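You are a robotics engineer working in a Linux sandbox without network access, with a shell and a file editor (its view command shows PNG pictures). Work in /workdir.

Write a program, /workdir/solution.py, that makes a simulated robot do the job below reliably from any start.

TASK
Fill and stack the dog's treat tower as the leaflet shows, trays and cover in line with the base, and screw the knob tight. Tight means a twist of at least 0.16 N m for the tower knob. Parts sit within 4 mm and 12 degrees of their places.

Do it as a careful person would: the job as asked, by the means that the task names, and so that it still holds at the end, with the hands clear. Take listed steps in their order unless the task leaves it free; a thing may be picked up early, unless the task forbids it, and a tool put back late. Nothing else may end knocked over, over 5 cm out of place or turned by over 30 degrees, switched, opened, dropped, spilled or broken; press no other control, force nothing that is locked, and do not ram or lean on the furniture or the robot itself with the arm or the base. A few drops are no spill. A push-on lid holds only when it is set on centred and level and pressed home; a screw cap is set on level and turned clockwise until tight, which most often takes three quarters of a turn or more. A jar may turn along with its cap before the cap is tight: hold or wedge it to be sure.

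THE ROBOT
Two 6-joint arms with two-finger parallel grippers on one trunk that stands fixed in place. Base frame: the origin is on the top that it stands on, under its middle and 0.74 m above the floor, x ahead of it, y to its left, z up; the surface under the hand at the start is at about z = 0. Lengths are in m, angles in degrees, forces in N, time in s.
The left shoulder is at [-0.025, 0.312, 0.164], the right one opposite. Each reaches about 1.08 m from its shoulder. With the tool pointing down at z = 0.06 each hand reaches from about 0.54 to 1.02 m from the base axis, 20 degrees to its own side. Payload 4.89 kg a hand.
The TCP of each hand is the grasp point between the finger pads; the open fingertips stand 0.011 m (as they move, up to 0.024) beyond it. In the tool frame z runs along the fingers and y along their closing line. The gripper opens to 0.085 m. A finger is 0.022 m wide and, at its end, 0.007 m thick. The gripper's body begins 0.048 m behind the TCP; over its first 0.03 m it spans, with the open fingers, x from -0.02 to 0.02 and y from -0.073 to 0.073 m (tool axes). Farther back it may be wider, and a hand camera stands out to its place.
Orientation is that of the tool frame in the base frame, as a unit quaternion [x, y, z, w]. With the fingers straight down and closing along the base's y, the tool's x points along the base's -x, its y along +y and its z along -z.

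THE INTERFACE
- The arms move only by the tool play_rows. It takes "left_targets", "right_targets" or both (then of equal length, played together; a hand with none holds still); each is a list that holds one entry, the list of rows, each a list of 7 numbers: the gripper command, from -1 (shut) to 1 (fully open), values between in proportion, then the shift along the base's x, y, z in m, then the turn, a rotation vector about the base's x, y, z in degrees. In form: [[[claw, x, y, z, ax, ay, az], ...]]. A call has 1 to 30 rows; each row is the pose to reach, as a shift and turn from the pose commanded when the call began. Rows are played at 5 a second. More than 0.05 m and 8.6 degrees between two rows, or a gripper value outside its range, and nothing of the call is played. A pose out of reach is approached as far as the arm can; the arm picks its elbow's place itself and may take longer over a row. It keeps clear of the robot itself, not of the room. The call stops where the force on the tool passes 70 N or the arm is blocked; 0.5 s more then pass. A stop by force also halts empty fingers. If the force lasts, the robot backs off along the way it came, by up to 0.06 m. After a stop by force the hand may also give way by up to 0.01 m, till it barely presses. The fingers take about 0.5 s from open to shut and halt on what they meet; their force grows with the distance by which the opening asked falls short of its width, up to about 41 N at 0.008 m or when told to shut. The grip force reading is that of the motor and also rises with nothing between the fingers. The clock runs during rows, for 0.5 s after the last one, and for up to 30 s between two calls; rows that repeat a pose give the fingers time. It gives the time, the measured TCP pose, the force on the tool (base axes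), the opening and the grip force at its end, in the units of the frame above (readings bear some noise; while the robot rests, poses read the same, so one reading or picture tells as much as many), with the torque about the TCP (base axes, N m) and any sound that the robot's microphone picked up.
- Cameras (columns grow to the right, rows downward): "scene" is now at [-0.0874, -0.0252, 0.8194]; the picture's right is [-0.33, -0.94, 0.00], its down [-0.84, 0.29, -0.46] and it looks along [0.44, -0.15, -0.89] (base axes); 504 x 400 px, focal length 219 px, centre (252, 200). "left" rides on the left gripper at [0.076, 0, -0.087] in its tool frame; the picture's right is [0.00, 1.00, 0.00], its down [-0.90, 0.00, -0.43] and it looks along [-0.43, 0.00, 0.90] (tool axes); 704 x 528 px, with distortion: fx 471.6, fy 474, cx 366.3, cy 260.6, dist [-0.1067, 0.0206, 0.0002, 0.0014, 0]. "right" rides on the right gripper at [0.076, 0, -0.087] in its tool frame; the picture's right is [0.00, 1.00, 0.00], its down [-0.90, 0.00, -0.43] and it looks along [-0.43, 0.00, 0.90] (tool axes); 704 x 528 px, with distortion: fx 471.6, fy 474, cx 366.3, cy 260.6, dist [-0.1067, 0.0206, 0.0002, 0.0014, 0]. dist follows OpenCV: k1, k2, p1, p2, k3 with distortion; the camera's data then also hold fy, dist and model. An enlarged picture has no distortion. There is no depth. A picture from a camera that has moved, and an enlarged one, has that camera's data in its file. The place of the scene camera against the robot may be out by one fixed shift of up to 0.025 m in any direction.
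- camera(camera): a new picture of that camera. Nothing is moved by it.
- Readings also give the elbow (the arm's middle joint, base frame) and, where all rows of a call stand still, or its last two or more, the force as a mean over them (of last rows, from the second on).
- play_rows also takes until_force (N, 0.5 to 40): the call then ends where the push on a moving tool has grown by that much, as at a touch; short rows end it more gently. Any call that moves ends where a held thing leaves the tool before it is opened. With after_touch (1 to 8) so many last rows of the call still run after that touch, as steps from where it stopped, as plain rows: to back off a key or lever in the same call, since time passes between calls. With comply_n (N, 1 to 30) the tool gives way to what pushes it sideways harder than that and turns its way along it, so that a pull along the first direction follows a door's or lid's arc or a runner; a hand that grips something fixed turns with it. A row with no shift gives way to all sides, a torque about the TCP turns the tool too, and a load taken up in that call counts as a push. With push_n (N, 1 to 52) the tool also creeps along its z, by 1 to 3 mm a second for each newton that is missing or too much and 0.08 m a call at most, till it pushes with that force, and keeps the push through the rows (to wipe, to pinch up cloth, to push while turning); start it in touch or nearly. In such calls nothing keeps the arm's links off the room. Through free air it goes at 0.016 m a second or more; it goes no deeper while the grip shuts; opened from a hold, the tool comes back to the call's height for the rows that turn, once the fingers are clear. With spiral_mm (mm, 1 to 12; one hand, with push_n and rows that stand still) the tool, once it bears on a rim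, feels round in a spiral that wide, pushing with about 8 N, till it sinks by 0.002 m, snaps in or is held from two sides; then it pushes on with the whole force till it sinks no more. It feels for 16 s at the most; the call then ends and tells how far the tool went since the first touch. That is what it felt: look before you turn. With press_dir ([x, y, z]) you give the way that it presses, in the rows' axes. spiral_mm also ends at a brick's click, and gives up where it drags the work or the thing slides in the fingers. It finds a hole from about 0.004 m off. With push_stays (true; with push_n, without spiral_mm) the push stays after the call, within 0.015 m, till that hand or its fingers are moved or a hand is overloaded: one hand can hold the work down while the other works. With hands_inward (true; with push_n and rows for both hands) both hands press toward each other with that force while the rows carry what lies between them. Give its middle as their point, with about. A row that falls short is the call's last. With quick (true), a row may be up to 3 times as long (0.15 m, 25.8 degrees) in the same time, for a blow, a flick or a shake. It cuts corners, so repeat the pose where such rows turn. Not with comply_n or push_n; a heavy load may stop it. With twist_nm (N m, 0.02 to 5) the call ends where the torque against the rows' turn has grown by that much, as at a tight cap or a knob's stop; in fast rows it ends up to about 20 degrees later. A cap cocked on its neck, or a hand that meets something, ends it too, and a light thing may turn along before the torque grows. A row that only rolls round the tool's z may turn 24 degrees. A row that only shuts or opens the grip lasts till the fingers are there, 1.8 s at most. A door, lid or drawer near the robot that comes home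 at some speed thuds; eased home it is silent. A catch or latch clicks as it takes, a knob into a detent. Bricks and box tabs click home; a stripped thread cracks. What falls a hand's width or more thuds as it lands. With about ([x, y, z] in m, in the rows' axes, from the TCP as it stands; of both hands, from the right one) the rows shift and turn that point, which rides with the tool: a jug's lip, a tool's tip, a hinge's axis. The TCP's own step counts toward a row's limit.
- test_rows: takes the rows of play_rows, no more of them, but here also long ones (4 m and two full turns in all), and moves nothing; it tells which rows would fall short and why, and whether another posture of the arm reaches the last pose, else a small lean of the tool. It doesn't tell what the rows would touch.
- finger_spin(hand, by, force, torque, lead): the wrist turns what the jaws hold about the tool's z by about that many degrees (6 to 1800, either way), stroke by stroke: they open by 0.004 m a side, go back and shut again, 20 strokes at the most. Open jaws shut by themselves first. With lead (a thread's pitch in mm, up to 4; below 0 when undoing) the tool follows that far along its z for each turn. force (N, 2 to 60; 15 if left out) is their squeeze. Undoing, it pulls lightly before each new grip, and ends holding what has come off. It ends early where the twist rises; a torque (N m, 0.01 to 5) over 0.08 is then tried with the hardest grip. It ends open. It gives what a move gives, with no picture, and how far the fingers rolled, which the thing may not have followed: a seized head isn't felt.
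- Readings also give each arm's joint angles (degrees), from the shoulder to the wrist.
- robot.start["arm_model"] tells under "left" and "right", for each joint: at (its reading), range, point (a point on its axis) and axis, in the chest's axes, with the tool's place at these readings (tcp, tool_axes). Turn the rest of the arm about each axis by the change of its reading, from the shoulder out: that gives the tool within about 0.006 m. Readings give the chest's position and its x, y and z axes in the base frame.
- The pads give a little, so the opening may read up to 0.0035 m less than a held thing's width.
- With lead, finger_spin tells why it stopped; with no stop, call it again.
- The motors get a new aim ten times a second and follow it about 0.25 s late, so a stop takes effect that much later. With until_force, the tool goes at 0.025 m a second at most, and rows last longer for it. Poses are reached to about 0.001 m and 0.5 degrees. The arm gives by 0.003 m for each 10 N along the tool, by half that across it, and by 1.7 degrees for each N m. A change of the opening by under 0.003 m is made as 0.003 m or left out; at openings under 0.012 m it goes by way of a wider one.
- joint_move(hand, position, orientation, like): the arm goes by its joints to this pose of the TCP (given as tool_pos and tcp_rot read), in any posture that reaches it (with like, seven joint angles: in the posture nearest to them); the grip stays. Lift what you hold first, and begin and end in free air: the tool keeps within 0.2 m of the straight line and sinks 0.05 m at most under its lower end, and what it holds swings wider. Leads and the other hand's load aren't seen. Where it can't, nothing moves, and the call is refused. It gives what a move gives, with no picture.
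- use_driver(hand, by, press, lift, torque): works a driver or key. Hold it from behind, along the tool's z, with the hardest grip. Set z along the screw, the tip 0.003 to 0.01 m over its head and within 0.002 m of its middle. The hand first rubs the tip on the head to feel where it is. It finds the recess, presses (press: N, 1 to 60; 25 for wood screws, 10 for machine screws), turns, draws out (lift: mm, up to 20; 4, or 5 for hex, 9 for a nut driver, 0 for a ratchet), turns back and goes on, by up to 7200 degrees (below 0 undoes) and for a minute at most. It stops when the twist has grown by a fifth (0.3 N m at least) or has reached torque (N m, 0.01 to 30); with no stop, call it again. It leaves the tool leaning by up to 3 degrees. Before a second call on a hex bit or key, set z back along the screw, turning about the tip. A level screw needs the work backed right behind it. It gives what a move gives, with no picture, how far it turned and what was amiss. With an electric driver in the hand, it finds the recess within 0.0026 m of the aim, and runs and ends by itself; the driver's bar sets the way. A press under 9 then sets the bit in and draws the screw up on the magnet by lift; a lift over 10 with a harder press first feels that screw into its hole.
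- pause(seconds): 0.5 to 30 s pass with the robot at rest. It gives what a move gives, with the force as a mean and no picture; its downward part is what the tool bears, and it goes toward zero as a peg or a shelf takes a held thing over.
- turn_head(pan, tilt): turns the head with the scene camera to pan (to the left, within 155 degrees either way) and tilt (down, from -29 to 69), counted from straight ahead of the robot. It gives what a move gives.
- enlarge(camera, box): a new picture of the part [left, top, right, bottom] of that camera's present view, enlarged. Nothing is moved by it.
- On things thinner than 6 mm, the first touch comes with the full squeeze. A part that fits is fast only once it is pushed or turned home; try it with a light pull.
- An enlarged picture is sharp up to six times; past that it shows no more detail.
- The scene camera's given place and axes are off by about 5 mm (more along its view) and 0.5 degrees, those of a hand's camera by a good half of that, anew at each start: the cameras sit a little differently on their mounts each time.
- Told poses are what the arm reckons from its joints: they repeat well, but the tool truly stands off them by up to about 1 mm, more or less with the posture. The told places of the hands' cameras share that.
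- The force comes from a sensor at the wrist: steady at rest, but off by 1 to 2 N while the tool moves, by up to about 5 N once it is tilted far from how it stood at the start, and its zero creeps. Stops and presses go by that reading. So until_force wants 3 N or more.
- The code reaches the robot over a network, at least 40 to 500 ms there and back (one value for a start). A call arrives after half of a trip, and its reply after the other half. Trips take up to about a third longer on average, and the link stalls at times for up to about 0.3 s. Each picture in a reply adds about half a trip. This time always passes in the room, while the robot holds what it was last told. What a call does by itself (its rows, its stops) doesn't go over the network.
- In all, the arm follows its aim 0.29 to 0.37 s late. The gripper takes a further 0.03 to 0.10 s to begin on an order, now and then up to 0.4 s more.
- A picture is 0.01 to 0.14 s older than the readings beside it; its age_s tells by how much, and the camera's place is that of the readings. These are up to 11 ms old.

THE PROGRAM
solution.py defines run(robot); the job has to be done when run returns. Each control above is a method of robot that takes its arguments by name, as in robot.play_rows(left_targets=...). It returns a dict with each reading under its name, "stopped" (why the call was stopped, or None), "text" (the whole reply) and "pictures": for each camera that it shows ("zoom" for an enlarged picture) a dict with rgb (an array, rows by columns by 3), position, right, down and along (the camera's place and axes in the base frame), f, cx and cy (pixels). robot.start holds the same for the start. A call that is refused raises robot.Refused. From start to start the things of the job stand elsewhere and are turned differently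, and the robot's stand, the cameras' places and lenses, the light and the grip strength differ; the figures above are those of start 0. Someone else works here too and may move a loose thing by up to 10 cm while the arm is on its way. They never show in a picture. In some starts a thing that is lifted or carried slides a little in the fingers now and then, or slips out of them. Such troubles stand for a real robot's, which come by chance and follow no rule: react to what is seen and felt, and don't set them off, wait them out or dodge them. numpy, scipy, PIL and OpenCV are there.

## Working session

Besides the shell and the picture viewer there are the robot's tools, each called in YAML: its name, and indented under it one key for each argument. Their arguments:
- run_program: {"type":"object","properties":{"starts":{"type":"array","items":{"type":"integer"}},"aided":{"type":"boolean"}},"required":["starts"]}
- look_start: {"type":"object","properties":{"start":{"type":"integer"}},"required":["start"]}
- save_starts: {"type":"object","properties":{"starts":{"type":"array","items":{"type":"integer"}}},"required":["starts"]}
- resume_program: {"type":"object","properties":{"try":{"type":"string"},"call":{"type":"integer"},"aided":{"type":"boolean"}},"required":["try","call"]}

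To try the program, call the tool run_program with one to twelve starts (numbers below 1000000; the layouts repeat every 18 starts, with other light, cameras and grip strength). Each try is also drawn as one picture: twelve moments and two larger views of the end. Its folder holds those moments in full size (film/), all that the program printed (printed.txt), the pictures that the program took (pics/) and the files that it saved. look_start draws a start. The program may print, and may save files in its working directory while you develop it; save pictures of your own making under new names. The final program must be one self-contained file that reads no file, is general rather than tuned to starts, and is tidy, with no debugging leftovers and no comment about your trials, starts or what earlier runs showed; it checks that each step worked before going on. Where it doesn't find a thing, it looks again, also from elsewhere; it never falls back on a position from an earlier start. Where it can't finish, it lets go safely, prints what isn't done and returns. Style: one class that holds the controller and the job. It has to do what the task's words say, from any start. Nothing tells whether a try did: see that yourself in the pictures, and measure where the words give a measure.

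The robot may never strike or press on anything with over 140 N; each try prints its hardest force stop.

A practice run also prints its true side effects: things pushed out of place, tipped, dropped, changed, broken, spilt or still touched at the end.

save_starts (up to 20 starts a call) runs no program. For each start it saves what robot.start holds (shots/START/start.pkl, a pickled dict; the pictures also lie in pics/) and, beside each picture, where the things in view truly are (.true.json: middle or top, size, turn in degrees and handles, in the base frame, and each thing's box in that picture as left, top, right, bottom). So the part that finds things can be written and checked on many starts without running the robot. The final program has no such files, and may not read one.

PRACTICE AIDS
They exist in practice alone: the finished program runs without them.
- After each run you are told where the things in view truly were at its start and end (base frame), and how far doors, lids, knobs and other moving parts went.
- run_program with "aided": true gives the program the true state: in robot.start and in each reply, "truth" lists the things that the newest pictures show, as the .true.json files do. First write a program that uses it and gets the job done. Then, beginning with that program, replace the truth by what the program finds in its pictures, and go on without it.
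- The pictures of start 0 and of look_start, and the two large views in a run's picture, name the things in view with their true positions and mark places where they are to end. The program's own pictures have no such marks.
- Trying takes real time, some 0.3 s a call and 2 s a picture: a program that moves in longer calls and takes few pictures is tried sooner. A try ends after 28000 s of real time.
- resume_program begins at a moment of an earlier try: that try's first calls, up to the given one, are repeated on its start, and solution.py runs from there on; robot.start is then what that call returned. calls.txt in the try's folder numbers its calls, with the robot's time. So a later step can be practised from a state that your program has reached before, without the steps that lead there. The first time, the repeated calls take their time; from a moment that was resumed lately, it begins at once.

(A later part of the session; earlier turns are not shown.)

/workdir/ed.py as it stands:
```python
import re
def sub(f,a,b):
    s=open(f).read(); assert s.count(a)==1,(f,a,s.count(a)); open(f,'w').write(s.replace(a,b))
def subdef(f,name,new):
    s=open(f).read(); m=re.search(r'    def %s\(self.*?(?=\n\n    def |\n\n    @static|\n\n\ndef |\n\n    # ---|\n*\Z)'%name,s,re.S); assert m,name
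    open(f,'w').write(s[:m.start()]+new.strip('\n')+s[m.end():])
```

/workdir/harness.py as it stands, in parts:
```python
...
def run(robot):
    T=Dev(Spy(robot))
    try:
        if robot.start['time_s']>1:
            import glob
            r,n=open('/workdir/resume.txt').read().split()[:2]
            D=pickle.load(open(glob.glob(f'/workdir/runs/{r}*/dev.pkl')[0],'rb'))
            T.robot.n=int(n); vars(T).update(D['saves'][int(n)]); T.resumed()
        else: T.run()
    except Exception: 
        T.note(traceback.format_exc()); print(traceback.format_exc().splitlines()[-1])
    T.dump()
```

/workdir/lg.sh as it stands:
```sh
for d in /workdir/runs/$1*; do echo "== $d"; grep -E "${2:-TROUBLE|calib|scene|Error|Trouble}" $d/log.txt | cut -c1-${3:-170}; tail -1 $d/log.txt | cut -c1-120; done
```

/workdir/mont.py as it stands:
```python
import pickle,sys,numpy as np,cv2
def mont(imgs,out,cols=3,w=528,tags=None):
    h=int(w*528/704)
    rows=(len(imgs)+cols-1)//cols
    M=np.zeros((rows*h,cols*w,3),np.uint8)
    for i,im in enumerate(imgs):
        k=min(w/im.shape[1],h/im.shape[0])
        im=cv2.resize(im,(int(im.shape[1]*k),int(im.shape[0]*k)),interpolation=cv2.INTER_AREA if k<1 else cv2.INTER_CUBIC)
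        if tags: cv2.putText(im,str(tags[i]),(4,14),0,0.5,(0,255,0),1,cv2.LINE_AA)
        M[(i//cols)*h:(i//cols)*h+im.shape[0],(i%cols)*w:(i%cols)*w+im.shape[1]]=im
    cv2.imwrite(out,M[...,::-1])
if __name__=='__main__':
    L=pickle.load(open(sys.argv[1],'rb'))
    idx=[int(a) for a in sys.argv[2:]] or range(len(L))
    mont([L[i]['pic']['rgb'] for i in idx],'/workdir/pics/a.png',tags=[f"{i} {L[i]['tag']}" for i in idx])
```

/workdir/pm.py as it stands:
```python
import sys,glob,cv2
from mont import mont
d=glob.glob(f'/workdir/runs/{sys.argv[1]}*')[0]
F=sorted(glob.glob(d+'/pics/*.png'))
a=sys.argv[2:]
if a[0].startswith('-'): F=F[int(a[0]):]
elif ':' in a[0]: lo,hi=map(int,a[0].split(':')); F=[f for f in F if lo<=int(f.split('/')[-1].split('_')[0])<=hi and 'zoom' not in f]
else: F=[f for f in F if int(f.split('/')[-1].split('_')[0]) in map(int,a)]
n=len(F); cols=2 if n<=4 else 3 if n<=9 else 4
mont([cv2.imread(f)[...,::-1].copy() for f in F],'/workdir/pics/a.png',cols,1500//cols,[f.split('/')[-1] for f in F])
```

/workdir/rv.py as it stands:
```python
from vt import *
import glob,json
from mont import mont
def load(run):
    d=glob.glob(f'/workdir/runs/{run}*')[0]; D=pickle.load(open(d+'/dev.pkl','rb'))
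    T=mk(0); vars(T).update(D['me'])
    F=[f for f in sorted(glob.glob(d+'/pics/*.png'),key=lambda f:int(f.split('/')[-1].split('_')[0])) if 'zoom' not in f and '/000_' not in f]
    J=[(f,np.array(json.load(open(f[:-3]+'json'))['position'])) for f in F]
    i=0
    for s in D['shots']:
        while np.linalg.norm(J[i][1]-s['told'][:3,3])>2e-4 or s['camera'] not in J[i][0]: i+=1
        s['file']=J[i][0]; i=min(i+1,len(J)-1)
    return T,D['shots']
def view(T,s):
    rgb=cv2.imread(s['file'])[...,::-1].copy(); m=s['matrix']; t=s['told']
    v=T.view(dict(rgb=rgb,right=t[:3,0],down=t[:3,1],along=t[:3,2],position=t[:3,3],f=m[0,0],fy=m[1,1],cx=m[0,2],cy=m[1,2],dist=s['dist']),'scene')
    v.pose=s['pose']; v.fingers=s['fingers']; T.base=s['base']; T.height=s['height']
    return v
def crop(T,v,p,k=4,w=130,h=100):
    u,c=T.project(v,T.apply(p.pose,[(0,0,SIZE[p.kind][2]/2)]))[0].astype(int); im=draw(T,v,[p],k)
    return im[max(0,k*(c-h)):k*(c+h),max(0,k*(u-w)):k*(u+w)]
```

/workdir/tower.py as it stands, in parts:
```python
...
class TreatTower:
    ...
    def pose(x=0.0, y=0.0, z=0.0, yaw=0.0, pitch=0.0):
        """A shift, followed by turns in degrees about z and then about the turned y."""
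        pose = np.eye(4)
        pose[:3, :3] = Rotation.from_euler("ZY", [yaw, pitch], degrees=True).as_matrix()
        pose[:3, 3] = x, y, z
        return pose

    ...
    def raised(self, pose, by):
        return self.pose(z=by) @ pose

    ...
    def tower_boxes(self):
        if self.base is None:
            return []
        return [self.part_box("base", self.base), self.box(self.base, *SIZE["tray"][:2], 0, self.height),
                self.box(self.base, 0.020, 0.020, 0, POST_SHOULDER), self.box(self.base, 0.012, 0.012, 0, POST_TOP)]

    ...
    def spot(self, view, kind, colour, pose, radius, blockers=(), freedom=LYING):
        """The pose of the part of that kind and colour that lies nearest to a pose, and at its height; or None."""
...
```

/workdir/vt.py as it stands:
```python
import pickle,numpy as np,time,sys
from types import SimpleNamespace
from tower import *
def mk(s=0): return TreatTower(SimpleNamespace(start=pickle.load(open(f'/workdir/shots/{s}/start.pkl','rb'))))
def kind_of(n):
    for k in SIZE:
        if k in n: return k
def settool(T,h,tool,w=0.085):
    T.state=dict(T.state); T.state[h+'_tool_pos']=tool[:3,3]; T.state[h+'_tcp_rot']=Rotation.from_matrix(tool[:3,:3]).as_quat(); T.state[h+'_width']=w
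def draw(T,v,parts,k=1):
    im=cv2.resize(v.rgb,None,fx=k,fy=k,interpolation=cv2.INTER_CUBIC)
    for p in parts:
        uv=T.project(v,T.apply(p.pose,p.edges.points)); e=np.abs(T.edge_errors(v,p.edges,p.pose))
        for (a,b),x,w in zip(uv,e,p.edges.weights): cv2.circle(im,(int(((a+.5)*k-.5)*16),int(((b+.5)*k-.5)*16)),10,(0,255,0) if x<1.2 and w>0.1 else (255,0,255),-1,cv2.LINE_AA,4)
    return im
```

run_program:
  starts: [1,2,4,13,14,15,16,17,18,23,27,30]
  aided: true

```text
start 1: the program ran to its end; ended at 1037 s after 427 calls; force stops 0; side effects: none; picture: runs/023_start1/film.png
truly, at the start (base frame, m): tower base middle [0.261, -0.03, 0.077], turned -85.0 degrees; blue swing tray middle [0.305, -0.275, 0.012], turned -88.0 degrees; beige bone treat middle [0.112, -0.07, 0.008], turned -165.0 degrees; beige bone treat middle [0.134, 0.011, 0.008], turned -51.0 degrees; yellow swing tray middle [0.073, 0.228, 0.012], turned -141.0 degrees; red bone treat middle [0.398, -0.304, 0.008], turned -138.0 degrees; red bone treat middle [0.381, -0.389, 0.008], turned 35.0 degrees; purple swing tray middle [0.213, -0.304, 0.012], turned -86.0 degrees; green bone treat middle [0.512, -0.371, 0.008], turned 139.0 degrees; teal swing tray middle [0.267, 0.277, 0.012], turned -86.0 degrees; brown bone treat middle [0.471, -0.166, 0.008], turned 141.0 degrees; brown bone treat middle [0.388, -0.076, 0.008], turned 114.0 degrees; orange tower cover middle [0.519, 0.313, 0.006], turned -16.0 degrees; thick washer middle [0.401, -0.228, 0.005], turned -162.0 degrees; tower knob middle [0.396, 0.054, 0.014], turned -170.0 degrees; leaflet middle [0.609, 0.0, 0.133], turned -90.0 degrees
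truly, at the end (base frame, m): tower base middle [0.26, -0.029, 0.077], turned -85.0 degrees; blue swing tray middle [0.261, -0.029, 0.036], turned -85.0 degrees; yellow swing tray middle [0.26, -0.029, 0.059], turned -85.0 degrees; purple swing tray middle [0.26, -0.029, 0.082], turned -86.0 degrees; teal swing tray middle [0.261, -0.028, 0.105], turned -86.0 degrees; orange tower cover middle [0.26, -0.029, 0.122], turned -85.0 degrees; thick washer middle [0.26, -0.028, 0.133], turned -157.0 degrees; tower knob middle [0.26, -0.029, 0.153], turned -175.0 degrees
The tower is filled and stacked, and its knob is tight.

start 2: the program ran to its end; ended at 974 s after 434 calls; force stops 0; side effects: none; picture: runs/023_start2/film.png
truly, at the start (base frame, m): tower base middle [0.322, -0.061, 0.077], turned -92.0 degrees; blue swing tray middle [0.349, -0.324, 0.012], turned -84.0 degrees; beige bone treat middle [0.667, -0.289, 0.008], turned 164.0 degrees; beige bone treat middle [0.48, -0.081, 0.008], turned 25.0 degrees; yellow swing tray middle [0.102, 0.201, 0.012], turned -107.0 degrees; red bone treat middle [0.082, -0.184, 0.008], turned 104.0 degrees; red bone treat middle [0.536, -0.239, 0.008], turned 10.0 degrees; purple swing tray middle [0.261, -0.344, 0.012], turned -92.0 degrees; green bone treat middle [0.155, -0.188, 0.008], turned 141.0 degrees; green bone treat middle [0.442, -0.235, 0.008], turned -115.0 degrees; teal swing tray middle [0.317, 0.233, 0.012], turned -107.0 degrees; brown bone treat middle [0.473, -0.168, 0.008], turned -109.0 degrees; brown bone treat middle [0.396, -0.534, 0.008], turned 62.0 degrees; orange tower cover middle [0.436, 0.222, 0.006], turned -97.0 degrees; thick washer middle [0.18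, 0.014, 0.005], turned 122.0 degrees; tower knob middle [0.488, 0.022, 0.014], turned -149.0 degrees
truly, at the end (base frame, m): tower base middle [0.263, -0.013, 0.077], turned -92.0 degrees; blue swing tray middle [0.263, -0.013, 0.036], turned -92.0 degrees; yellow swing tray middle [0.263, -0.013, 0.059], turned -92.0 degrees; purple swing tray middle [0.263, -0.013, 0.082], turned -92.0 degrees; teal swing tray middle [0.263, -0.013, 0.105], turned -92.0 degrees; brown bone treat middle [0.261, -0.071, 0.105], turned -91.0 degrees; orange tower cover middle [0.263, -0.013, 0.122], turned -92.0 degrees; thick washer middle [0.263, -0.013, 0.133], turned 116.0 degrees; tower knob middle [0.263, -0.013, 0.153], turned 33.0 degrees
The tower is filled and stacked, and its knob is tight.

start 4: the program ran to its end; ended at 1915 s after 808 calls; force stops 0; side effects: none; picture: runs/023_start4/film.png
truly, at the start (base frame, m): tower base middle [0.34, 0.05, 0.077], turned -98.0 degrees; blue swing tray middle [0.396, -0.229, 0.012], turned -69.0 degrees; beige bone treat middle [0.517, 0.014, 0.008], turned -61.0 degrees; beige bone treat middle [0.275, 0.231, 0.008], turned 179.0 degrees; yellow swing tray middle [0.098, 0.174, 0.012], turned 78.0 degrees; red bone treat middle [0.507, -0.068, 0.008], turned -38.0 degrees; red bone treat middle [0.59, -0.244, 0.008], turned 21.0 degrees; purple swing tray middle [0.229, -0.228, 0.012], turned -116.0 degrees; green bone treat middle [0.579, -0.124, 0.008], turned 175.0 degrees; green bone treat middle [0.483, -0.387, 0.008], turned 136.0 degrees; teal swing tray middle [0.252, 0.368, 0.012], turned -89.0 degrees; brown bone treat middle [0.624, -0.183, 0.008], turned 16.0 degrees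; brown bone treat middle [0.409, -0.401, 0.008], turned 27.0 degrees; orange tower cover middle [0.473, 0.295, 0.006], turned -128.0 degrees; thick washer middle [0.223, 0.143, 0.005], turned -75.0 degrees; tower knob middle [0.188, -0.03, 0.014], turned 44.0 degrees
truly, at the end (base frame, m): tower base middle [0.424, 0.007, 0.077], turned -92.0 degrees; blue swing tray middle [0.424, 0.008, 0.036], turned -92.0 degrees; yellow swing tray middle [0.425, 0.007, 0.059], turned 88.0 degrees; purple swing tray middle [0.424, 0.007, 0.082], turned -92.0 degrees; teal swing tray middle [0.424, 0.008, 0.105], turned -92.0 degrees; orange tower cover middle [0.424, 0.007, 0.122], turned -93.0 degrees; thick washer middle [0.425, 0.007, 0.133], turned -76.0 degrees; tower knob middle [0.424, 0.007, 0.153], turned 62.0 degrees; leaflet middle [0.681, 0.185, 0.133], turned -92.0 degrees
Stopped because no hand can take the red knob to its place.
Not done: red knob

start 13: the program ran to its end; ended at 1577 s after 614 calls; force stops 0; side effects: none; picture: runs/023_start13/film.png
truly, at the start (base frame, m): tower base middle [0.316, -0.051, 0.077], turned -97.0 degrees; blue swing tray middle [0.36, -0.34, 0.012], turned -93.0 degrees; beige bone treat middle [0.47, -0.214, 0.008], turned 68.0 degrees; beige bone treat middle [0.443, -0.12, 0.008], turned 24.0 degrees; yellow swing tray middle [0.145, 0.197, 0.012], turned -162.0 degrees; red bone treat middle [0.456, -0.047, 0.008], turned -31.0 degrees; red bone treat middle [0.415, -0.49, 0.008], turned -115.0 degrees; purple swing tray middle [0.116, -0.185, 0.012], turned 117.0 degrees; green bone treat middle [0.46, -0.317, 0.008], turned 96.0 degrees; green bone treat middle [0.53,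 -0.344, 0.008], turned -177.0 degrees; teal swing tray middle [0.326, 0.337, 0.012], turned 94.0 degrees; brown bone treat middle [0.481, -0.43, 0.008], turned -147.0 degrees; brown bone treat middle [0.62, -0.398, 0.008], turned 115.0 degrees; orange tower cover middle [0.455, 0.204, 0.006], turned 76.0 degrees; thick washer middle [0.487, 0.027, 0.005], turned -153.0 degrees; tower knob middle [0.259, -0.249, 0.014], turned 26.0 degrees
truly, at the end (base frame, m): tower base middle [0.315, -0.049, 0.077], turned -98.0 degrees; blue swing tray middle [0.315, -0.049, 0.036], turned -97.0 degrees; yellow swing tray middle [0.316, -0.049, 0.059], turned -98.0 degrees; purple swing tray middle [0.315, -0.05, 0.082], turned 83.0 degrees; teal swing tray middle [0.316, -0.049, 0.105], turned 84.0 degrees; orange tower cover middle [0.316, -0.049, 0.122], turned 82.0 degrees; thick washer middle [0.316, -0.049, 0.133], turned -161.0 degrees; tower knob middle [0.315, -0.049, 0.153], turned 41.0 degrees; leaflet middle [0.663, -0.054, 0.133], turned -89.0 degrees
Stopped because the knob is not on the post.
Not done: red knob

start 14: the program ran to its end; ended at 942 s after 424 calls; force stops 0; side effects: none; picture: runs/023_start14/film.png
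truly, at the start (base frame, m): tower base middle [0.267, -0.051, 0.077], turned -1.0 degrees; blue swing tray middle [0.35, -0.311, 0.012], turned -86.0 degrees; beige bone treat middle [0.456, -0.381, 0.008], turned 158.0 degrees; beige bone treat middle [0.32, 0.055, 0.008], turned 10.0 degrees; yellow swing tray middle [0.135, 0.18, 0.012], turned 131.0 degrees; red bone treat middle [0.468, -0.245, 0.008], turned -98.0 degrees; red bone treat middle [0.469, -0.504, 0.008], turned 167.0 degrees; purple swing tray middle [0.138, -0.254, 0.012], turned 125.0 degrees; green bone treat middle [0.492, -0.322, 0.008], turned 86.0 degrees; teal swing tray middle [0.307, 0.242, 0.012], turned -76.0 degrees; brown bone treat middle [0.412, -0.164, 0.008], turned 152.0 degrees; brown bone treat middle [0.476, -0.115, 0.008], turned -99.0 degrees; orange tower cover middle [0.599, 0.25, 0.006], turned -56.0 degrees; thick washer middle [0.489, 0.013, 0.005], turned -65.0 degrees; tower knob middle [0.439, 0.095, 0.014], turned 140.0 degrees; leaflet middle [0.678, -0.113, 0.133], turned -86.0 degrees
truly, at the end (base frame, m): tower base middle [0.266, -0.051, 0.077], turned -1.0 degrees; blue swing tray middle [0.267, -0.052, 0.036], turned -1.0 degrees; beige bone treat middle [0.325, -0.054, 0.036], turned -2.0 degrees; yellow swing tray middle [0.266, -0.051, 0.059], turned 179.0 degrees; purple swing tray middle [0.267, -0.051, 0.082], turned 179.0 degrees; teal swing tray middle [0.267, -0.051, 0.105], turned -1.0 degrees; brown bone treat middle [0.325, -0.053, 0.105], turned 177.0 degrees; brown bone treat middle [0.206, -0.05, 0.105], turned 176.0 degrees; orange tower cover middle [0.267, -0.051, 0.122], turned -1.0 degrees; thick washer middle [0.267, -0.051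, 0.133], turned -66.0 degrees; tower knob middle [0.266, -0.051, 0.153], turned 134.0 degrees
The tower is filled and stacked, and its knob is tight.

start 15: the program ran to its end; ended at 953 s after 420 calls; force stops 0; side effects: none; picture: runs/023_start15/film.png
truly, at the start (base frame, m): tower base middle [0.199, 0.011, 0.077], turned 177.0 degrees; blue swing tray middle [0.431, -0.317, 0.012], turned -116.0 degrees; beige bone treat middle [0.416, -0.056, 0.008], turned -82.0 degrees; beige bone treat middle [0.403, 0.025, 0.008], turned -45.0 degrees; yellow swing tray middle [0.167, 0.224, 0.012], turned 151.0 degrees; red bone treat middle [0.588, -0.322, 0.008], turned 151.0 degrees; red bone treat middle [0.535, -0.285, 0.008], turned 90.0 degrees; purple swing tray middle [0.251, -0.326, 0.012], turned -83.0 degrees; green bone treat middle [0.527, -0.468, 0.008], turned -108.0 degrees; green bone treat middle [0.503, 0.128, 0.008], turned -179.0 degrees; teal swing tray middle [0.332, 0.263, 0.012], turned -98.0 degrees; brown bone treat middle [0.13, -0.209, 0.008], turned -171.0 degrees; brown bone treat middle [0.236, -0.16, 0.008], turned -89.0 degrees; orange tower cover middle [0.56, 0.247, 0.006], turned -3.0 degrees; thick washer middle [0.51, -0.028, 0.005], turned -4.0 degrees; tower knob middle [0.486, -0.145, 0.014], turned 120.0 degrees
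truly, at the end (base frame, m): tower base middle [0.199, 0.01, 0.077], turned 177.0 degrees; blue swing tray middle [0.199, 0.01, 0.036], turned 176.0 degrees; yellow swing tray middle [0.198, 0.011, 0.059], turned 177.0 degrees; red bone treat middle [0.14, 0.014, 0.059], turned -1.0 degrees; purple swing tray middle [0.199, 0.011, 0.082], turned -3.0 degrees; teal swing tray middle [0.199, 0.011, 0.105], turned 177.0 degrees; brown bone treat middle [0.256, 0.008, 0.105], turned 178.0 degrees; brown bone treat middle [0.14, 0.015, 0.105], turned -4.0 degrees; orange tower cover middle [0.199, 0.011, 0.122], turned -2.0 degrees; thick washer middle [0.199, 0.011, 0.133], turned -7.0 degrees; tower knob middle [0.199, 0.01, 0.153], turned -53.0 degrees
The tower is filled and stacked, and its knob is tight.

start 16: the program ran to its end; ended at 1236 s after 461 calls; force stops 0; side effects: none; picture: runs/023_start16/film.png
truly, at the start (base frame, m): tower base middle [0.209, 0.036, 0.077], turned -70.0 degrees; blue swing tray middle [0.261, -0.425, 0.012], turned -97.0 degrees; beige bone treat middle [0.389, 0.006, 0.008], turned 150.0 degrees; beige bone treat middle [0.487, 0.054, 0.008], turned -126.0 degrees; yellow swing tray middle [0.047, 0.262, 0.012], turned -4.0 degrees; red bone treat middle [0.576, -0.393, 0.008], turned -130.0 degrees; red bone treat middle [0.232, -0.192, 0.008], turned -170.0 degrees; purple swing tray middle [0.095, -0.219, 0.012], turned -76.0 degrees; green bone treat middle [0.458, -0.403, 0.008], turned 73.0 degrees; green bone treat middle [0.348, -0.061, 0.008], turned 92.0 degrees; teal swing tray middle [0.277, 0.323, 0.012], turned -71.0 degrees; brown bone treat middle [0.363, -0.3, 0.008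], turned -142.0 degrees; brown bone treat middle [0.542, -0.26, 0.008], turned -3.0 degrees; orange tower cover middle [0.441, 0.243, 0.006], turned 106.0 degrees; thick washer middle [0.396, 0.092, 0.005], turned -143.0 degrees; tower knob middle [0.421, -0.149, 0.014], turned -58.0 degrees
truly, at the end (base frame, m): tower base middle [0.208, 0.034, 0.077], turned -70.0 degrees; blue swing tray middle [0.209, 0.034, 0.036], turned -70.0 degrees; yellow swing tray middle [0.209, 0.034, 0.059], turned -70.0 degrees; purple swing tray middle [0.209, 0.034, 0.082], turned -70.0 degrees; teal swing tray middle [0.208, 0.034, 0.105], turned -70.0 degrees; orange tower cover middle [0.208, 0.034, 0.122], turned 109.0 degrees; thick washer middle [0.209, 0.035, 0.133], turned -153.0 degrees; tower knob middle [0.208, 0.034, 0.153], turned -70.0 degrees
The tower is filled and stacked, and its knob is tight.

start 17: the program ran to its end; ended at 955 s after 429 calls; force stops 0; side effects: none; picture: runs/023_start17/film.png
truly, at the start (base frame, m): tower base middle [0.282, 0.071, 0.077], turned -125.0 degrees; blue swing tray middle [0.354, -0.241, 0.012], turned -93.0 degrees; beige bone treat middle [0.437, -0.161, 0.008], turned 180.0 degrees; beige bone treat middle [0.465, -0.103, 0.008], turned -94.0 degrees; yellow swing tray middle [0.193, 0.292, 0.012], turned 8.0 degrees; red bone treat middle [0.451, 0.018, 0.008], turned 107.0 degrees; red bone treat middle [0.094, -0.212, 0.008], turned -67.0 degrees; purple swing tray middle [0.264, -0.217, 0.012], turned -89.0 degrees; green bone treat middle [0.093, -0.136, 0.008], turned -37.0 degrees; green bone treat middle [0.536, -0.103, 0.008], turned 168.0 degrees; teal swing tray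 middle [0.378, 0.327, 0.012], turned -92.0 degrees; brown bone treat middle [0.564, -0.224, 0.008], turned -5.0 degrees; brown bone treat middle [0.448, 0.191, 0.008], turned -123.0 degrees; orange tower cover middle [0.559, 0.391, 0.006], turned 18.0 degrees; thick washer middle [0.519, 0.184, 0.005], turned -109.0 degrees; tower knob middle [0.444, 0.115, 0.014], turned -115.0 degrees
truly, at the end (base frame, m): tower base middle [0.281, 0.071, 0.077], turned -125.0 degrees; blue swing tray middle [0.281, 0.072, 0.036], turned -125.0 degrees; yellow swing tray middle [0.282, 0.071, 0.059], turned 55.0 degrees; purple swing tray middle [0.281, 0.072, 0.082], turned -125.0 degrees; teal swing tray middle [0.281, 0.072, 0.105], turned -125.0 degrees; orange tower cover middle [0.281, 0.072, 0.122], turned 55.0 degrees; thick washer middle [0.281, 0.072, 0.133], turned -112.0 degrees; tower knob middle [0.281, 0.071, 0.153], turned -80.0 degrees
The tower is filled and stacked, and its knob is tight.

start 18: the program ran to its end; ended at 665 s after 341 calls; force stops 0; side effects: none; picture: runs/023_start18/film.png
truly, at the start (base frame, m): tower base middle [0.237, -0.122, 0.077], turned 38.0 degrees; blue swing tray middle [0.336, -0.509, 0.012], turned -95.0 degrees; beige bone treat middle [0.495, -0.429, 0.008], turned 167.0 degrees; beige bone treat middle [0.438, -0.026, 0.008], turned -168.0 degrees; yellow swing tray middle [0.195, 0.089, 0.012], turned 164.0 degrees; red bone treat middle [0.28, -0.289, 0.008], turned -108.0 degrees; red bone treat middle [0.6, -0.484, 0.008], turned -99.0 degrees; purple swing tray middle [0.196, -0.453, 0.012], turned -97.0 degrees; green bone treat middle [0.503, -0.504, 0.008], turned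 -29.0 degrees; green bone treat middle [0.429, -0.662, 0.008], turned 93.0 degrees; teal swing tray middle [0.355, 0.148, 0.012], turned -93.0 degrees; brown bone treat middle [0.492, -0.121, 0.008], turned -142.0 degrees; brown bone treat middle [0.503, -0.288, 0.008], turned 66.0 degrees; orange tower cover middle [0.451, 0.171, 0.006], turned -96.0 degrees; thick washer middle [0.521, -0.053, 0.005], turned -7.0 degrees; tower knob middle [0.417, -0.195, 0.014], turned -111.0 degrees
truly, at the end (base frame, m): tower base middle [0.237, -0.122, 0.077], turned 38.0 degrees; blue swing tray middle [0.237, -0.122, 0.036], turned -142.0 degrees; yellow swing tray middle [0.237, -0.123, 0.059], turned -142.0 degrees; red bone treat middle [0.192, -0.159, 0.059], turned -143.0 degrees; red bone treat middle [0.282, -0.087, 0.059], turned -142.0 degrees; purple swing tray middle [0.196, -0.453, 0.012], turned -97.0 degrees; green bone treat middle [0.429, -0.662, 0.008], turned 93.0 degrees; teal swing tray middle [0.355, 0.148, 0.012], turned -93.0 degrees; brown bone treat middle [0.492, -0.121, 0.008], turned -142.0 degrees; brown bone treat middle [0.503, -0.288, 0.008], turned 66.0 degrees; orange tower cover middle [0.451, 0.171, 0.006], turned -96.0 degrees; thick washer middle [0.521, -0.053, 0.005], turned -7.0 degrees; tower knob middle [0.417, -0.195, 0.014], turned -111.0 degrees
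Stopped because no hand can take the purple tray to its place.
Not done: purple tray, green treat, green treat, teal tray, brown treat, brown treat, orange cover, white washer, red knob

start 23: the program ran to its end; ended at 1270 s after 551 calls; force stops 0; side effects: none; picture: runs/023_start23/film.png
truly, at the start (base frame, m): tower base middle [0.258, 0.083, 0.077], turned -91.0 degrees; blue swing tray middle [0.309, -0.239, 0.012], turned -95.0 degrees; beige bone treat middle [0.577, -0.191, 0.008], turned 97.0 degrees; beige bone treat middle [0.456, -0.2, 0.008], turned 44.0 degrees; yellow swing tray middle [0.029, 0.23, 0.012], turned -22.0 degrees; red bone treat middle [0.529, -0.298, 0.008], turned -84.0 degrees; red bone treat middle [0.435, -0.273, 0.008], turned 4.0 degrees; purple swing tray middle [0.216, -0.164, 0.012], turned -90.0 degrees; green bone treat middle [0.049, -0.103, 0.008], turned -164.0 degrees; green bone treat middle [0.144, -0.049, 0.008], turned 99.0 degrees; teal swing tray middle [0.3, 0.424, 0.012], turned -99.0 degrees; brown bone treat middle [0.425, -0.338, 0.008], turned 51.0 degrees; brown bone treat middle [0.418, 0.127, 0.008], turned -58.0 degrees; orange tower cover middle [0.507, 0.437, 0.006], turned 148.0 degrees; thick washer middle [0.327, 0.267, 0.005], turned 69.0 degrees; tower knob middle [0.139, 0.085, 0.014], turned -101.0 degrees
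truly, at the end (base frame, m): tower base middle [0.257, 0.084, 0.077], turned -92.0 degrees; blue swing tray middle [0.257, 0.084, 0.036], turned -91.0 degrees; yellow swing tray middle [0.257, 0.084, 0.059], turned -92.0 degrees; purple swing tray middle [0.258, 0.084, 0.082], turned -92.0 degrees; teal swing tray middle [0.258, 0.084, 0.105], turned -92.0 degrees; orange tower cover middle [0.257, 0.084, 0.122], turned 89.0 degrees; thick washer middle [0.257, 0.084, 0.133], turned 69.0 degrees; tower knob middle [0.257, 0.084, 0.153], turned -91.0 degrees; leaflet middle [0.574, 0.092, 0.133], turned -84.0 degrees
Stopped because the knob is not on the post.
Not done: red knob

start 27: the program ran to its end; ended at 1233 s after 559 calls; force stops 0; side effects: none; picture: runs/023_start27/film.png
truly, at the start (base frame, m): tower base middle [0.296, 0.036, 0.077], turned -82.0 degrees; blue swing tray middle [0.353, -0.215, 0.012], turned 98.0 degrees; beige bone treat middle [0.447, -0.407, 0.008], turned -153.0 degrees; beige bone treat middle [0.135, -0.123, 0.008], turned 91.0 degrees; yellow swing tray middle [0.12, 0.021, 0.012], turned 88.0 degrees; purple swing tray middle [0.262, -0.239, 0.012], turned -90.0 degrees; green bone treat middle [0.44, -0.342, 0.008], turned 131.0 degrees; green bone treat middle [0.445, 0.182, 0.008], turned 1.0 degrees; teal swing tray middle [0.283, 0.26, 0.012], turned 4.0 degrees; brown bone treat middle [0.606, -0.17, 0.008], turned -11.0 degrees; brown bone treat middle [0.515, -0.181, 0.008], turned 150.0 degrees; orange tower cover middle [0.439, 0.334, 0.006], turned -87.0 degrees; thick washer middle [0.14, 0.332, 0.005], turned -2.0 degrees; tower knob middle [0.429, -0.029, 0.014], turned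 -107.0 degrees; leaflet middle [0.637, 0.138, 0.133], turned -100.0 degrees
truly, at the end (base frame, m): tower base middle [0.295, 0.037, 0.077], turned -82.0 degrees; blue swing tray middle [0.295, 0.037, 0.036], turned 98.0 degrees; yellow swing tray middle [0.296, 0.037, 0.059], turned 98.0 degrees; purple swing tray middle [0.296, 0.037, 0.082], turned -83.0 degrees; teal swing tray middle [0.295, 0.037, 0.105], turned -82.0 degrees; orange tower cover middle [0.296, 0.037, 0.122], turned -83.0 degrees; thick washer middle [0.295, 0.037, 0.133], turned -63.0 degrees; tower knob middle [0.295, 0.037, 0.153], turned 176.0 degrees
The tower is filled and stacked, and its knob is tight.

start 30: the program ran to its end; ended at 1101 s after 431 calls; force stops 0; side effects: none; picture: runs/023_start30/film.png
truly, at the start (base frame, m): tower base middle [0.246, 0.156, 0.077], turned -128.0 degrees; blue swing tray middle [0.399, -0.16, 0.012], turned -90.0 degrees; beige bone treat middle [0.599, -0.267, 0.008], turned 98.0 degrees; beige bone treat middle [0.263, -0.022, 0.008], turned 96.0 degrees; yellow swing tray middle [0.201, 0.461, 0.012], turned 103.0 degrees; red bone treat middle [0.495, -0.265, 0.008], turned -57.0 degrees; red bone treat middle [0.35, -0.318, 0.008], turned 7.0 degrees; purple swing tray middle [0.199, -0.211, 0.012], turned 36.0 degrees; green bone treat middle [0.506, -0.013, 0.008], turned 65.0 degrees; green bone treat middle [0.421, 0.011, 0.008], turned 3.0 degrees; teal swing tray middle [0.335, 0.45, 0.012], turned -104.0 degrees; brown bone treat middle [0.563, -0.113, 0.008], turned 69.0 degrees; brown bone treat middle [0.542, -0.192, 0.008], turned 34.0 degrees; orange tower cover middle [0.494,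 0.413, 0.006], turned -91.0 degrees; thick washer middle [0.491, 0.144, 0.005], turned -6.0 degrees; tower knob middle [0.323, -0.067, 0.014], turned 163.0 degrees
truly, at the end (base frame, m): tower base middle [0.246, 0.157, 0.077], turned -128.0 degrees; blue swing tray middle [0.246, 0.156, 0.036], turned -128.0 degrees; yellow swing tray middle [0.246, 0.157, 0.059], turned 53.0 degrees; purple swing tray middle [0.246, 0.156, 0.082], turned 51.0 degrees; teal swing tray middle [0.246, 0.156, 0.105], turned -127.0 degrees; orange tower cover middle [0.246, 0.156, 0.122], turned -127.0 degrees; thick washer middle [0.246, 0.156, 0.133], turned -13.0 degrees; tower knob middle [0.246, 0.157, 0.153], turned 143.0 degrees
The tower is filled and stacked, and its knob is tight.
```

```bash
cd /workdir; sh lg.sh 023 "TROUBLE|Error" 150; grep -h twist runs/023*/log.txt | cut -c1-150
```

```text
== /workdir/runs/023_start1
382 892s c85 TROUBLE the knob is not on the post 75.60 [259.8 -29.1 223.4]
426 1030s c114 placed knob [-1.6 -0.4  2.4] 89.59 | err [0.3 1.1 1.4] -0.3
== /workdir/runs/023_start13
134 294s c59 TROUBLE the blue tray is not as it was put 22.80 [322.8  26.   88.2]
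455 1114s c121 TROUBLE the knob is not on the post 76.30 [315.4 -50.  222.7]
499 1268s c151 TROUBLE the knob is not on the post 55.70 [317.7 -48.7 222.6]
527 1343s c179 TROUBLE the knob is not on the post 75.10 [315.3 -49.4 223. ]
555 1419s c209 TROUBLE the knob is not on the post 76.30 [315.2 -49.1 223. ]
583 1495s c238 TROUBLE the knob is not on the post 76.30 [315.4 -49.3 222.5]
611 1572s c269 TROUBLE the knob is not on the post 76.30 [315.3 -49.3 222.9]
611 1572s c269 TROUBLE the knob is not on the post 76.30 [315.3 -49.3 222.9]
== /workdir/runs/023_start14
380 801s c87 TROUBLE the knob is not on the post 75.60 [266.7 -50.1 223. ]
423 936s c117 placed knob [-0.6 -0.2 -0.9] 0.75 | err [ 0.9 -0.4 -1.9] 1.2
== /workdir/runs/023_start15
377 800s c83 TROUBLE the knob is not on the post 75.50 [198.3  10.4 223.2]
419 948s c112 placed knob [-0.1 -0.1 -0.8] 39.22 | err [-1.6  0.7 -1.8] -0.6
== /workdir/runs/023_start16
139 331s c59 TROUBLE the yellow tray is not where it was seen 69.10 [106.6 258.4  55.6]
415 1117s c116 TROUBLE the knob is not on the post 76.00 [207.4  35.3 222.9]
460 1228s c146 placed knob [-2.6  0.8  1. ] 94.37 | err [ 0.6  0.3 -0. ] 1.5
== /workdir/runs/023_start17
122 242s c58 TROUBLE the beige treat is not where it was seen 48.30 [465.9 -85.8  51.6]
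428 949s c117 placed knob [-0.3  1.7  1.7] -44.45 | err [-0.3  2.   0.7] 0.4
== /workdir/runs/023_start18
145 281s c59 TROUBLE the yellow tray didn't come up 0.00 [140.6 104.4  71.2]
228 445s c99 TROUBLE no hand can take the purple tray to its place 37.90 [292.4 -78.6 223. ]
250 490s c128 TROUBLE no hand can take the purple tray to its place 84.80 [ 237.4 -121.8  212.8]
272 533s c158 TROUBLE no hand can take the purple tray to its place 84.80 [ 238.1 -121.4  213.6]
294 577s c187 TROUBLE no hand can take the purple tray to its place 84.80 [ 236.9 -121.8  213.4]
316 619s c216 TROUBLE no hand can take the purple tray to its place 84.80 [ 237.4 -121.6  213.7]
338 662s c244 TROUBLE no hand can take the purple tray to its place 84.80 [ 237.5 -121.8  212.8]
338 662s c244 TROUBLE no hand can take the purple tray to its place 84.80 [ 237.5 -121.8  212.8]
== /workdir/runs/023_start2
30 56s c17 TROUBLE the base is not where it was seen 85.10 [ 357.6 -144.6  190.2]
433 967s c102 placed knob [-1.2  1.  -0.1] -54.39 | err [-0.6 -0.1 -1.1] 1.0
== /workdir/runs/023_start23
381 835s c85 TROUBLE the knob is not on the post 75.60 [258.   83.9 222.7]
425 976s c115 TROUBLE the knob is not on the post 55.50 [258.9  84.3 225.8]
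452 1043s c144 TROUBLE the knob is not on the post 75.60 [257.9  83.1 223.3]
487 1122s c173 TROUBLE the knob is not on the post 55.50 [257.   83.  223.8]
514 1188s c202 TROUBLE the knob is not on the post 75.60 [257.3  83.8 223.4]
549 1267s c231 TROUBLE the knob is not on the post 55.50 [257.5  82.9 223.6]
549 1267s c231 TROUBLE the knob is not on the post 55.50 [257.5  82.9 223.6]
== /workdir/runs/023_start27
126 252s c58 TROUBLE the beige treat is not where it was seen 48.40 [ 135.6 -139.5   51.4]
285 564s c105 TROUBLE the green treat didn't come up 0.00 [458.1 183.5  76.5]
423 813s c146 TROUBLE the left hand didn't get there (out of reach) 38.00 [178.3 196.4  25.3]
461 889s c176 TROUBLE the left hand didn't get there (out of reach) 37.60 [179.2 195.1  25.5]
558 1227s c207 placed knob [-1.7 -0.4  0.6] 122.73 | err [ 1.1 -0.4 -0.4] 0.0
== /workdir/runs/023_start30
119 277s c56 TROUBLE the beige treat is not where it was seen 48.40 [ 596.2 -251.7   51.5]
430 1095s c117 placed knob [-0.7  0.  -0.2] -43.90 | err [-1.  -1.1 -1.2] 0.3
== /workdir/runs/023_start4
30 54s c17 TROUBLE the base is not where it was seen 85.30 [391.2 -26.5 190.2]
412 896s c101 TROUBLE the knob is not on the post 76.30 [424.2   7.7 223. ]
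509 1153s c137 TROUBLE the left hand didn't get there (out of reach) 85.30 [-145.2  518.9  270. ]
601 1394s c174 TROUBLE the left hand didn't get there (out of reach) 85.30 [-145.5  519.2  269.8]
693 1632s c211 TROUBLE the left hand didn't get there (out of reach) 85.30 [-144.5  519.9  270. ]
785 1872s c248 TROUBLE the left hand didn't get there (out of reach) 85.30 [-145.3  520.3  270.5]
806 1913s c276 TROUBLE no hand can take the red knob to its place 85.30 [344.6  11.8 258.4]
806 1913s c276 TROUBLE no hand can take the red knob to its place 85.30 [344.6  11.8 258.4]
406 999s c114 spin the twist at the wrist rose to the torque asked for 646.00 [259.9 -29.  170.3]
423 1027s c114 twist [15. 16. 20. 23. 23. 27. 29. 29. 24. 28. 53.]
480 1238s c151 spin the twist at the wrist rose to the torque asked for 691.00 [315.4 -49.9 170.5]
496 1264s c151 twist [13.  6. 19. 24. 26. 27. 26. 29. 28. 46.]
524 1339s c179 spin the twist at the wrist rose to the torque asked for 0.00 [315.5 -49.7 169.9]
552 1416s c209 spin the twist at the wrist rose to the torque asked for 0.00 [315.3 -49.1 169.5]
580 1491s c238 spin the twist at the wrist rose to the torque asked for 0.00 [315.8 -49.4 170.1]
608 1568s c269 spin the twist at the wrist rose to the torque asked for 0.00 [315.3 -49.2 170.3]
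404 912s c116 spin the twist at the wrist rose to the torque asked for 691.00 [266.4 -51.  169.7]
420 933s c116 twist [18. 19. 21. 25. 24. 30. 29. 27. 28. 72.]
401 924s c111 spin the twist at the wrist rose to the torque asked for 851.00 [197.9   9.9 167.1]
416 944s c112 twist [19. 19. 23. 24. 27. 28. 30. 28. 57.]
412 1113s c115 spin the twist at the wrist rose to the torque asked for 643.00 [207.3  35.4 168.4]
441 1195s c145 spin the twist at the wrist rose to the torque asked for 0.00 [208.3  34.7 171.6]
457 1223s c145 twist [17. 18. 21. 25. 27. 29. 28. 29. 32. 71.]
406 921s c117 spin the twist at the wrist rose to the torque asked for 692.00 [281.4  71.4 169.8]
425 946s c117 twist [17. 17. 18. 19. 20. 27. 27. 24. 26. 36. 33. 28. 24.]
414 942s c101 spin the twist at the wrist rose to the torque asked for 871.00 [263.4 -13.4 168.3]
430 964s c102 twist [16. 19. 10. 23. 26. 27. 30. 28. 30. 49.]
406 949s c114 spin the twist at the wrist rose to the torque asked for 682.00 [257.3  83.7 170.8]
422 972s c115 twist [12. 17. 21. 22. 22. 19. 18. 29. 28. 50.]
449 1039s c143 spin the twist at the wrist rose to the torque asked for 0.00 [258.1  83.1 170.1]
476 1106s c172 spin the twist at the wrist rose to the torque asked for 0.00 [257.3  83.9 169.2]
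484 1118s c173 twist [24. 51.]
511 1185s c202 spin the twist at the wrist rose to the torque asked for 0.00 [257.5  83.9 169.2]
538 1251s c230 spin the twist at the wrist rose to the torque asked for 0.00 [257.6  83.7 169.6]
546 1264s c231 twist [27. 56.]
536 1198s c207 spin the twist at the wrist rose to the torque asked for 722.00 [296.   36.6 167.2]
555 1223s c207 twist [12. 12. 18. 22. 22. 21. 23. 28. 24. 30. 30. 28. 26.]
411 1065s c116 spin the twist at the wrist rose to the torque asked for 681.00 [246.1 156.3 168.5]
427 1091s c116 twist [20. 18. 23. 26. 28. 26. 29. 31. 26. 62.]
409 893s c100 spin the twist at the wrist rose to the torque asked for 645.00 [424.    7.7 169.1]
```

```bash
cd /workdir; cat > k1.py <<'EOF'
from rv import *
import sys
np.set_printoptions(precision=1,suppress=True,linewidth=200)
ims=[];lab=[]
for a in sys.argv[1:]:
    run,n=a.split(':'); T,S=load(run); s=[s for s in S if s['n']==int(n)][0]; v=view(T,s); T.held=None
    bl=T.tower_boxes()[2:]; P=T.raised(T.base,T.height-0.012)
    c=T.fit(v,'cover',P,0.003,LYING,bl); ps=[c] if c else []
    t=[t for t in s['truth'] if 'knob' in t['name']][0]
    k=T.fit(v,'knob',T.pose(*T.base[:2,3],t['centre'][2]-0.014,t['yaw']),0.002,ON_POST)
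    print(a,'cover',c and (round(c.score,2),round(c.share,2)),T.spot(v,'cover','orange',P,0.01,bl) is not None,'knob',k and (round(k.score,2),round(k.share,2),k.pose[2,3]*1e3),t['centre'][2]-0.014)
    ims.append(draw(T,v,ps+([k] if k else []))); lab.append(a)
mont(ims,'/workdir/pics/a.png',3,480,lab)
EOF
python k1.py 023_start1:382 023_start13:455 023_start13:499 023_start13:527 023_start14:380 023_start15:377 023_start16:415 023_start23:425 023_start4:412
```

```text
Traceback (most recent call last):
  File "/workdir/k1.py", line 6, in <module>
    run,n=a.split(':'); T,S=load(run); s=[s for s in S if s['n']==int(n)][0]; v=view(T,s); T.held=None
                                         ~~~~~~~~~~~~~~~~~~~~~~~~~~~~~~~~^^^
IndexError: list index out of range
```

View /workdir/pics/a.png

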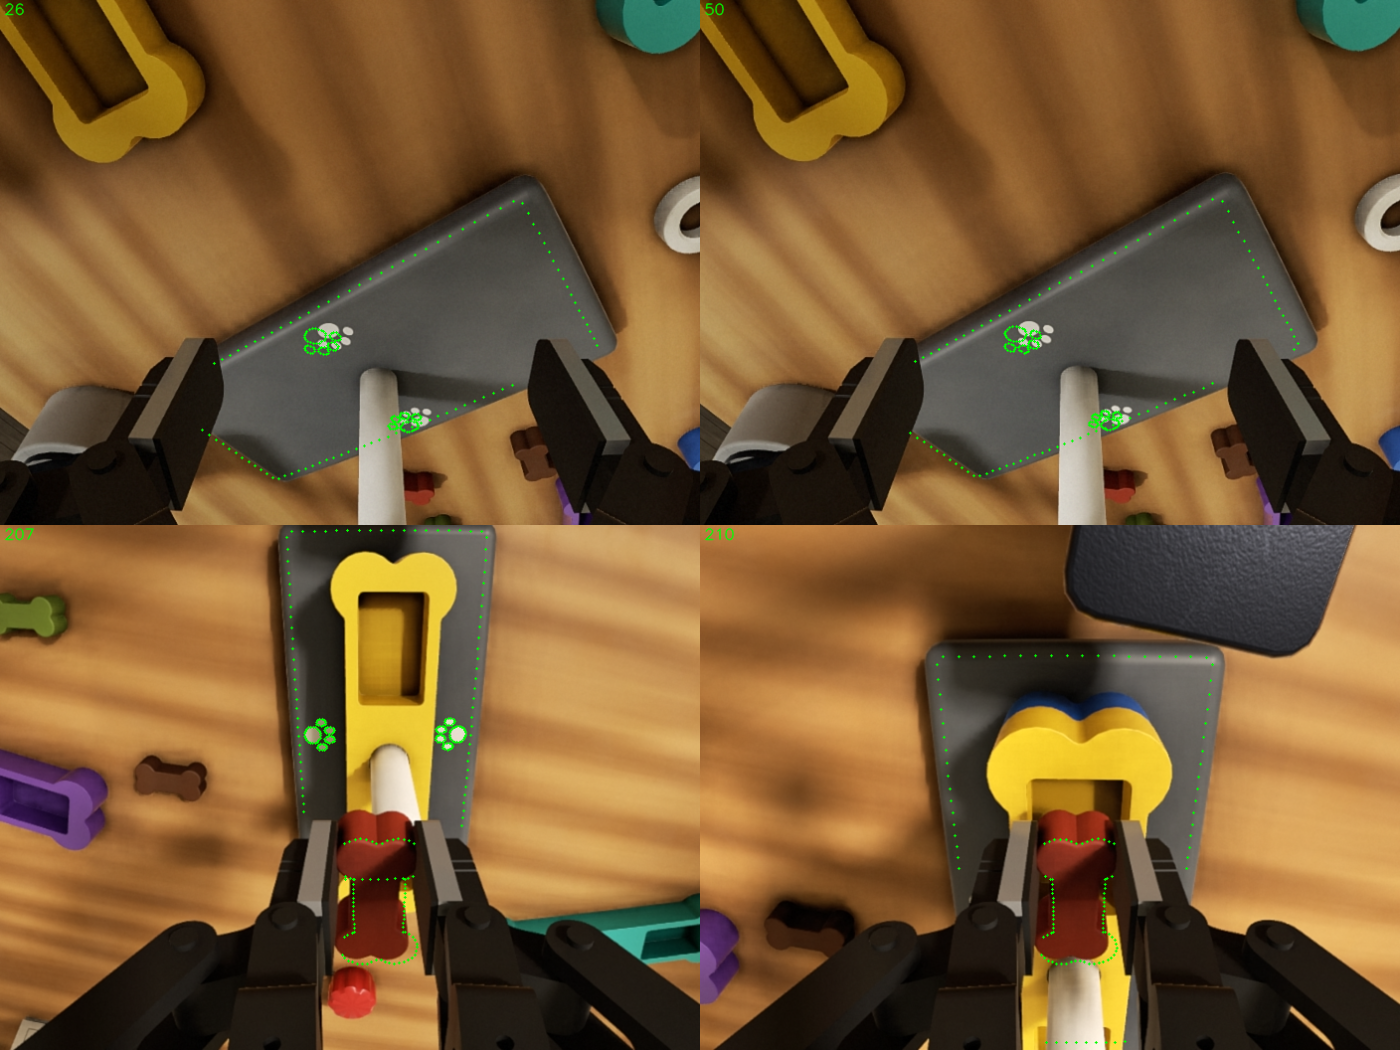

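```bash
cd /workdir; sed -i "s|d=glob.glob(f'/workdir/runs/{run}\*')\[0\]|d=sorted(glob.glob(f'/workdir/runs/{run}*'))[0]|" rv.py; sed -i "s|d=glob.glob(f'/workdir/runs/{sys.argv\[1\]}\*')\[0\]|d=sorted(glob.glob(f'/workdir/runs/{sys.argv[1]}*'))[0]|" pm.py; sed -i "s|glob.glob(f'/workdir/runs/{r}\*/dev.pkl')\[0\]|f'/workdir/runs/{r}/dev.pkl'|" harness.py; python k1.py 023_start1:382 023_start13:455 023_start13:499 023_start13:527 023_start14:380 023_start15:377 023_start16:415 023_start23:425 023_start4:412
```

```text
023_start1:382 cover (np.float64(0.69), np.float64(0.85)) True knob (np.float64(0.72), np.float64(1.0), np.float64(140.9362789389821)) 0.143
023_start13:455 cover (np.float64(0.52), np.float64(0.84)) False knob (np.float64(0.7), np.float64(1.0), np.float64(140.6632036735152)) 0.143
023_start13:499 cover (np.float64(0.55), np.float64(0.85)) False knob (np.float64(0.65), np.float64(1.0), np.float64(136.65023969304406)) 0.13899999999999998
023_start13:527 cover (np.float64(0.55), np.float64(0.83)) False knob (np.float64(0.63), np.float64(1.0), np.float64(136.6002966192122)) 0.13899999999999998
023_start14:380 cover (np.float64(0.42), np.float64(0.85)) False knob (np.float64(0.67), np.float64(1.0), np.float64(140.65699444128813)) 0.143
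023_start15:377 cover (np.float64(0.55), np.float64(0.87)) False knob (np.float64(0.8), np.float64(1.0), np.float64(142.05582237366062)) 0.144
023_start16:415 cover (np.float64(0.68), np.float64(0.82)) True knob (np.float64(0.72), np.float64(1.0), np.float64(137.97024543682386)) 0.13899999999999998
023_start23:425 cover (np.float64(0.51), np.float64(0.85)) True knob (np.float64(0.74), np.float64(1.0), np.float64(137.0601463404189)) 0.13899999999999998
023_start4:412 cover (np.float64(0.71), np.float64(0.82)) True knob (np.float64(0.68), np.float64(1.0), np.float64(139.14581669583717)) 0.13899999999999998
```

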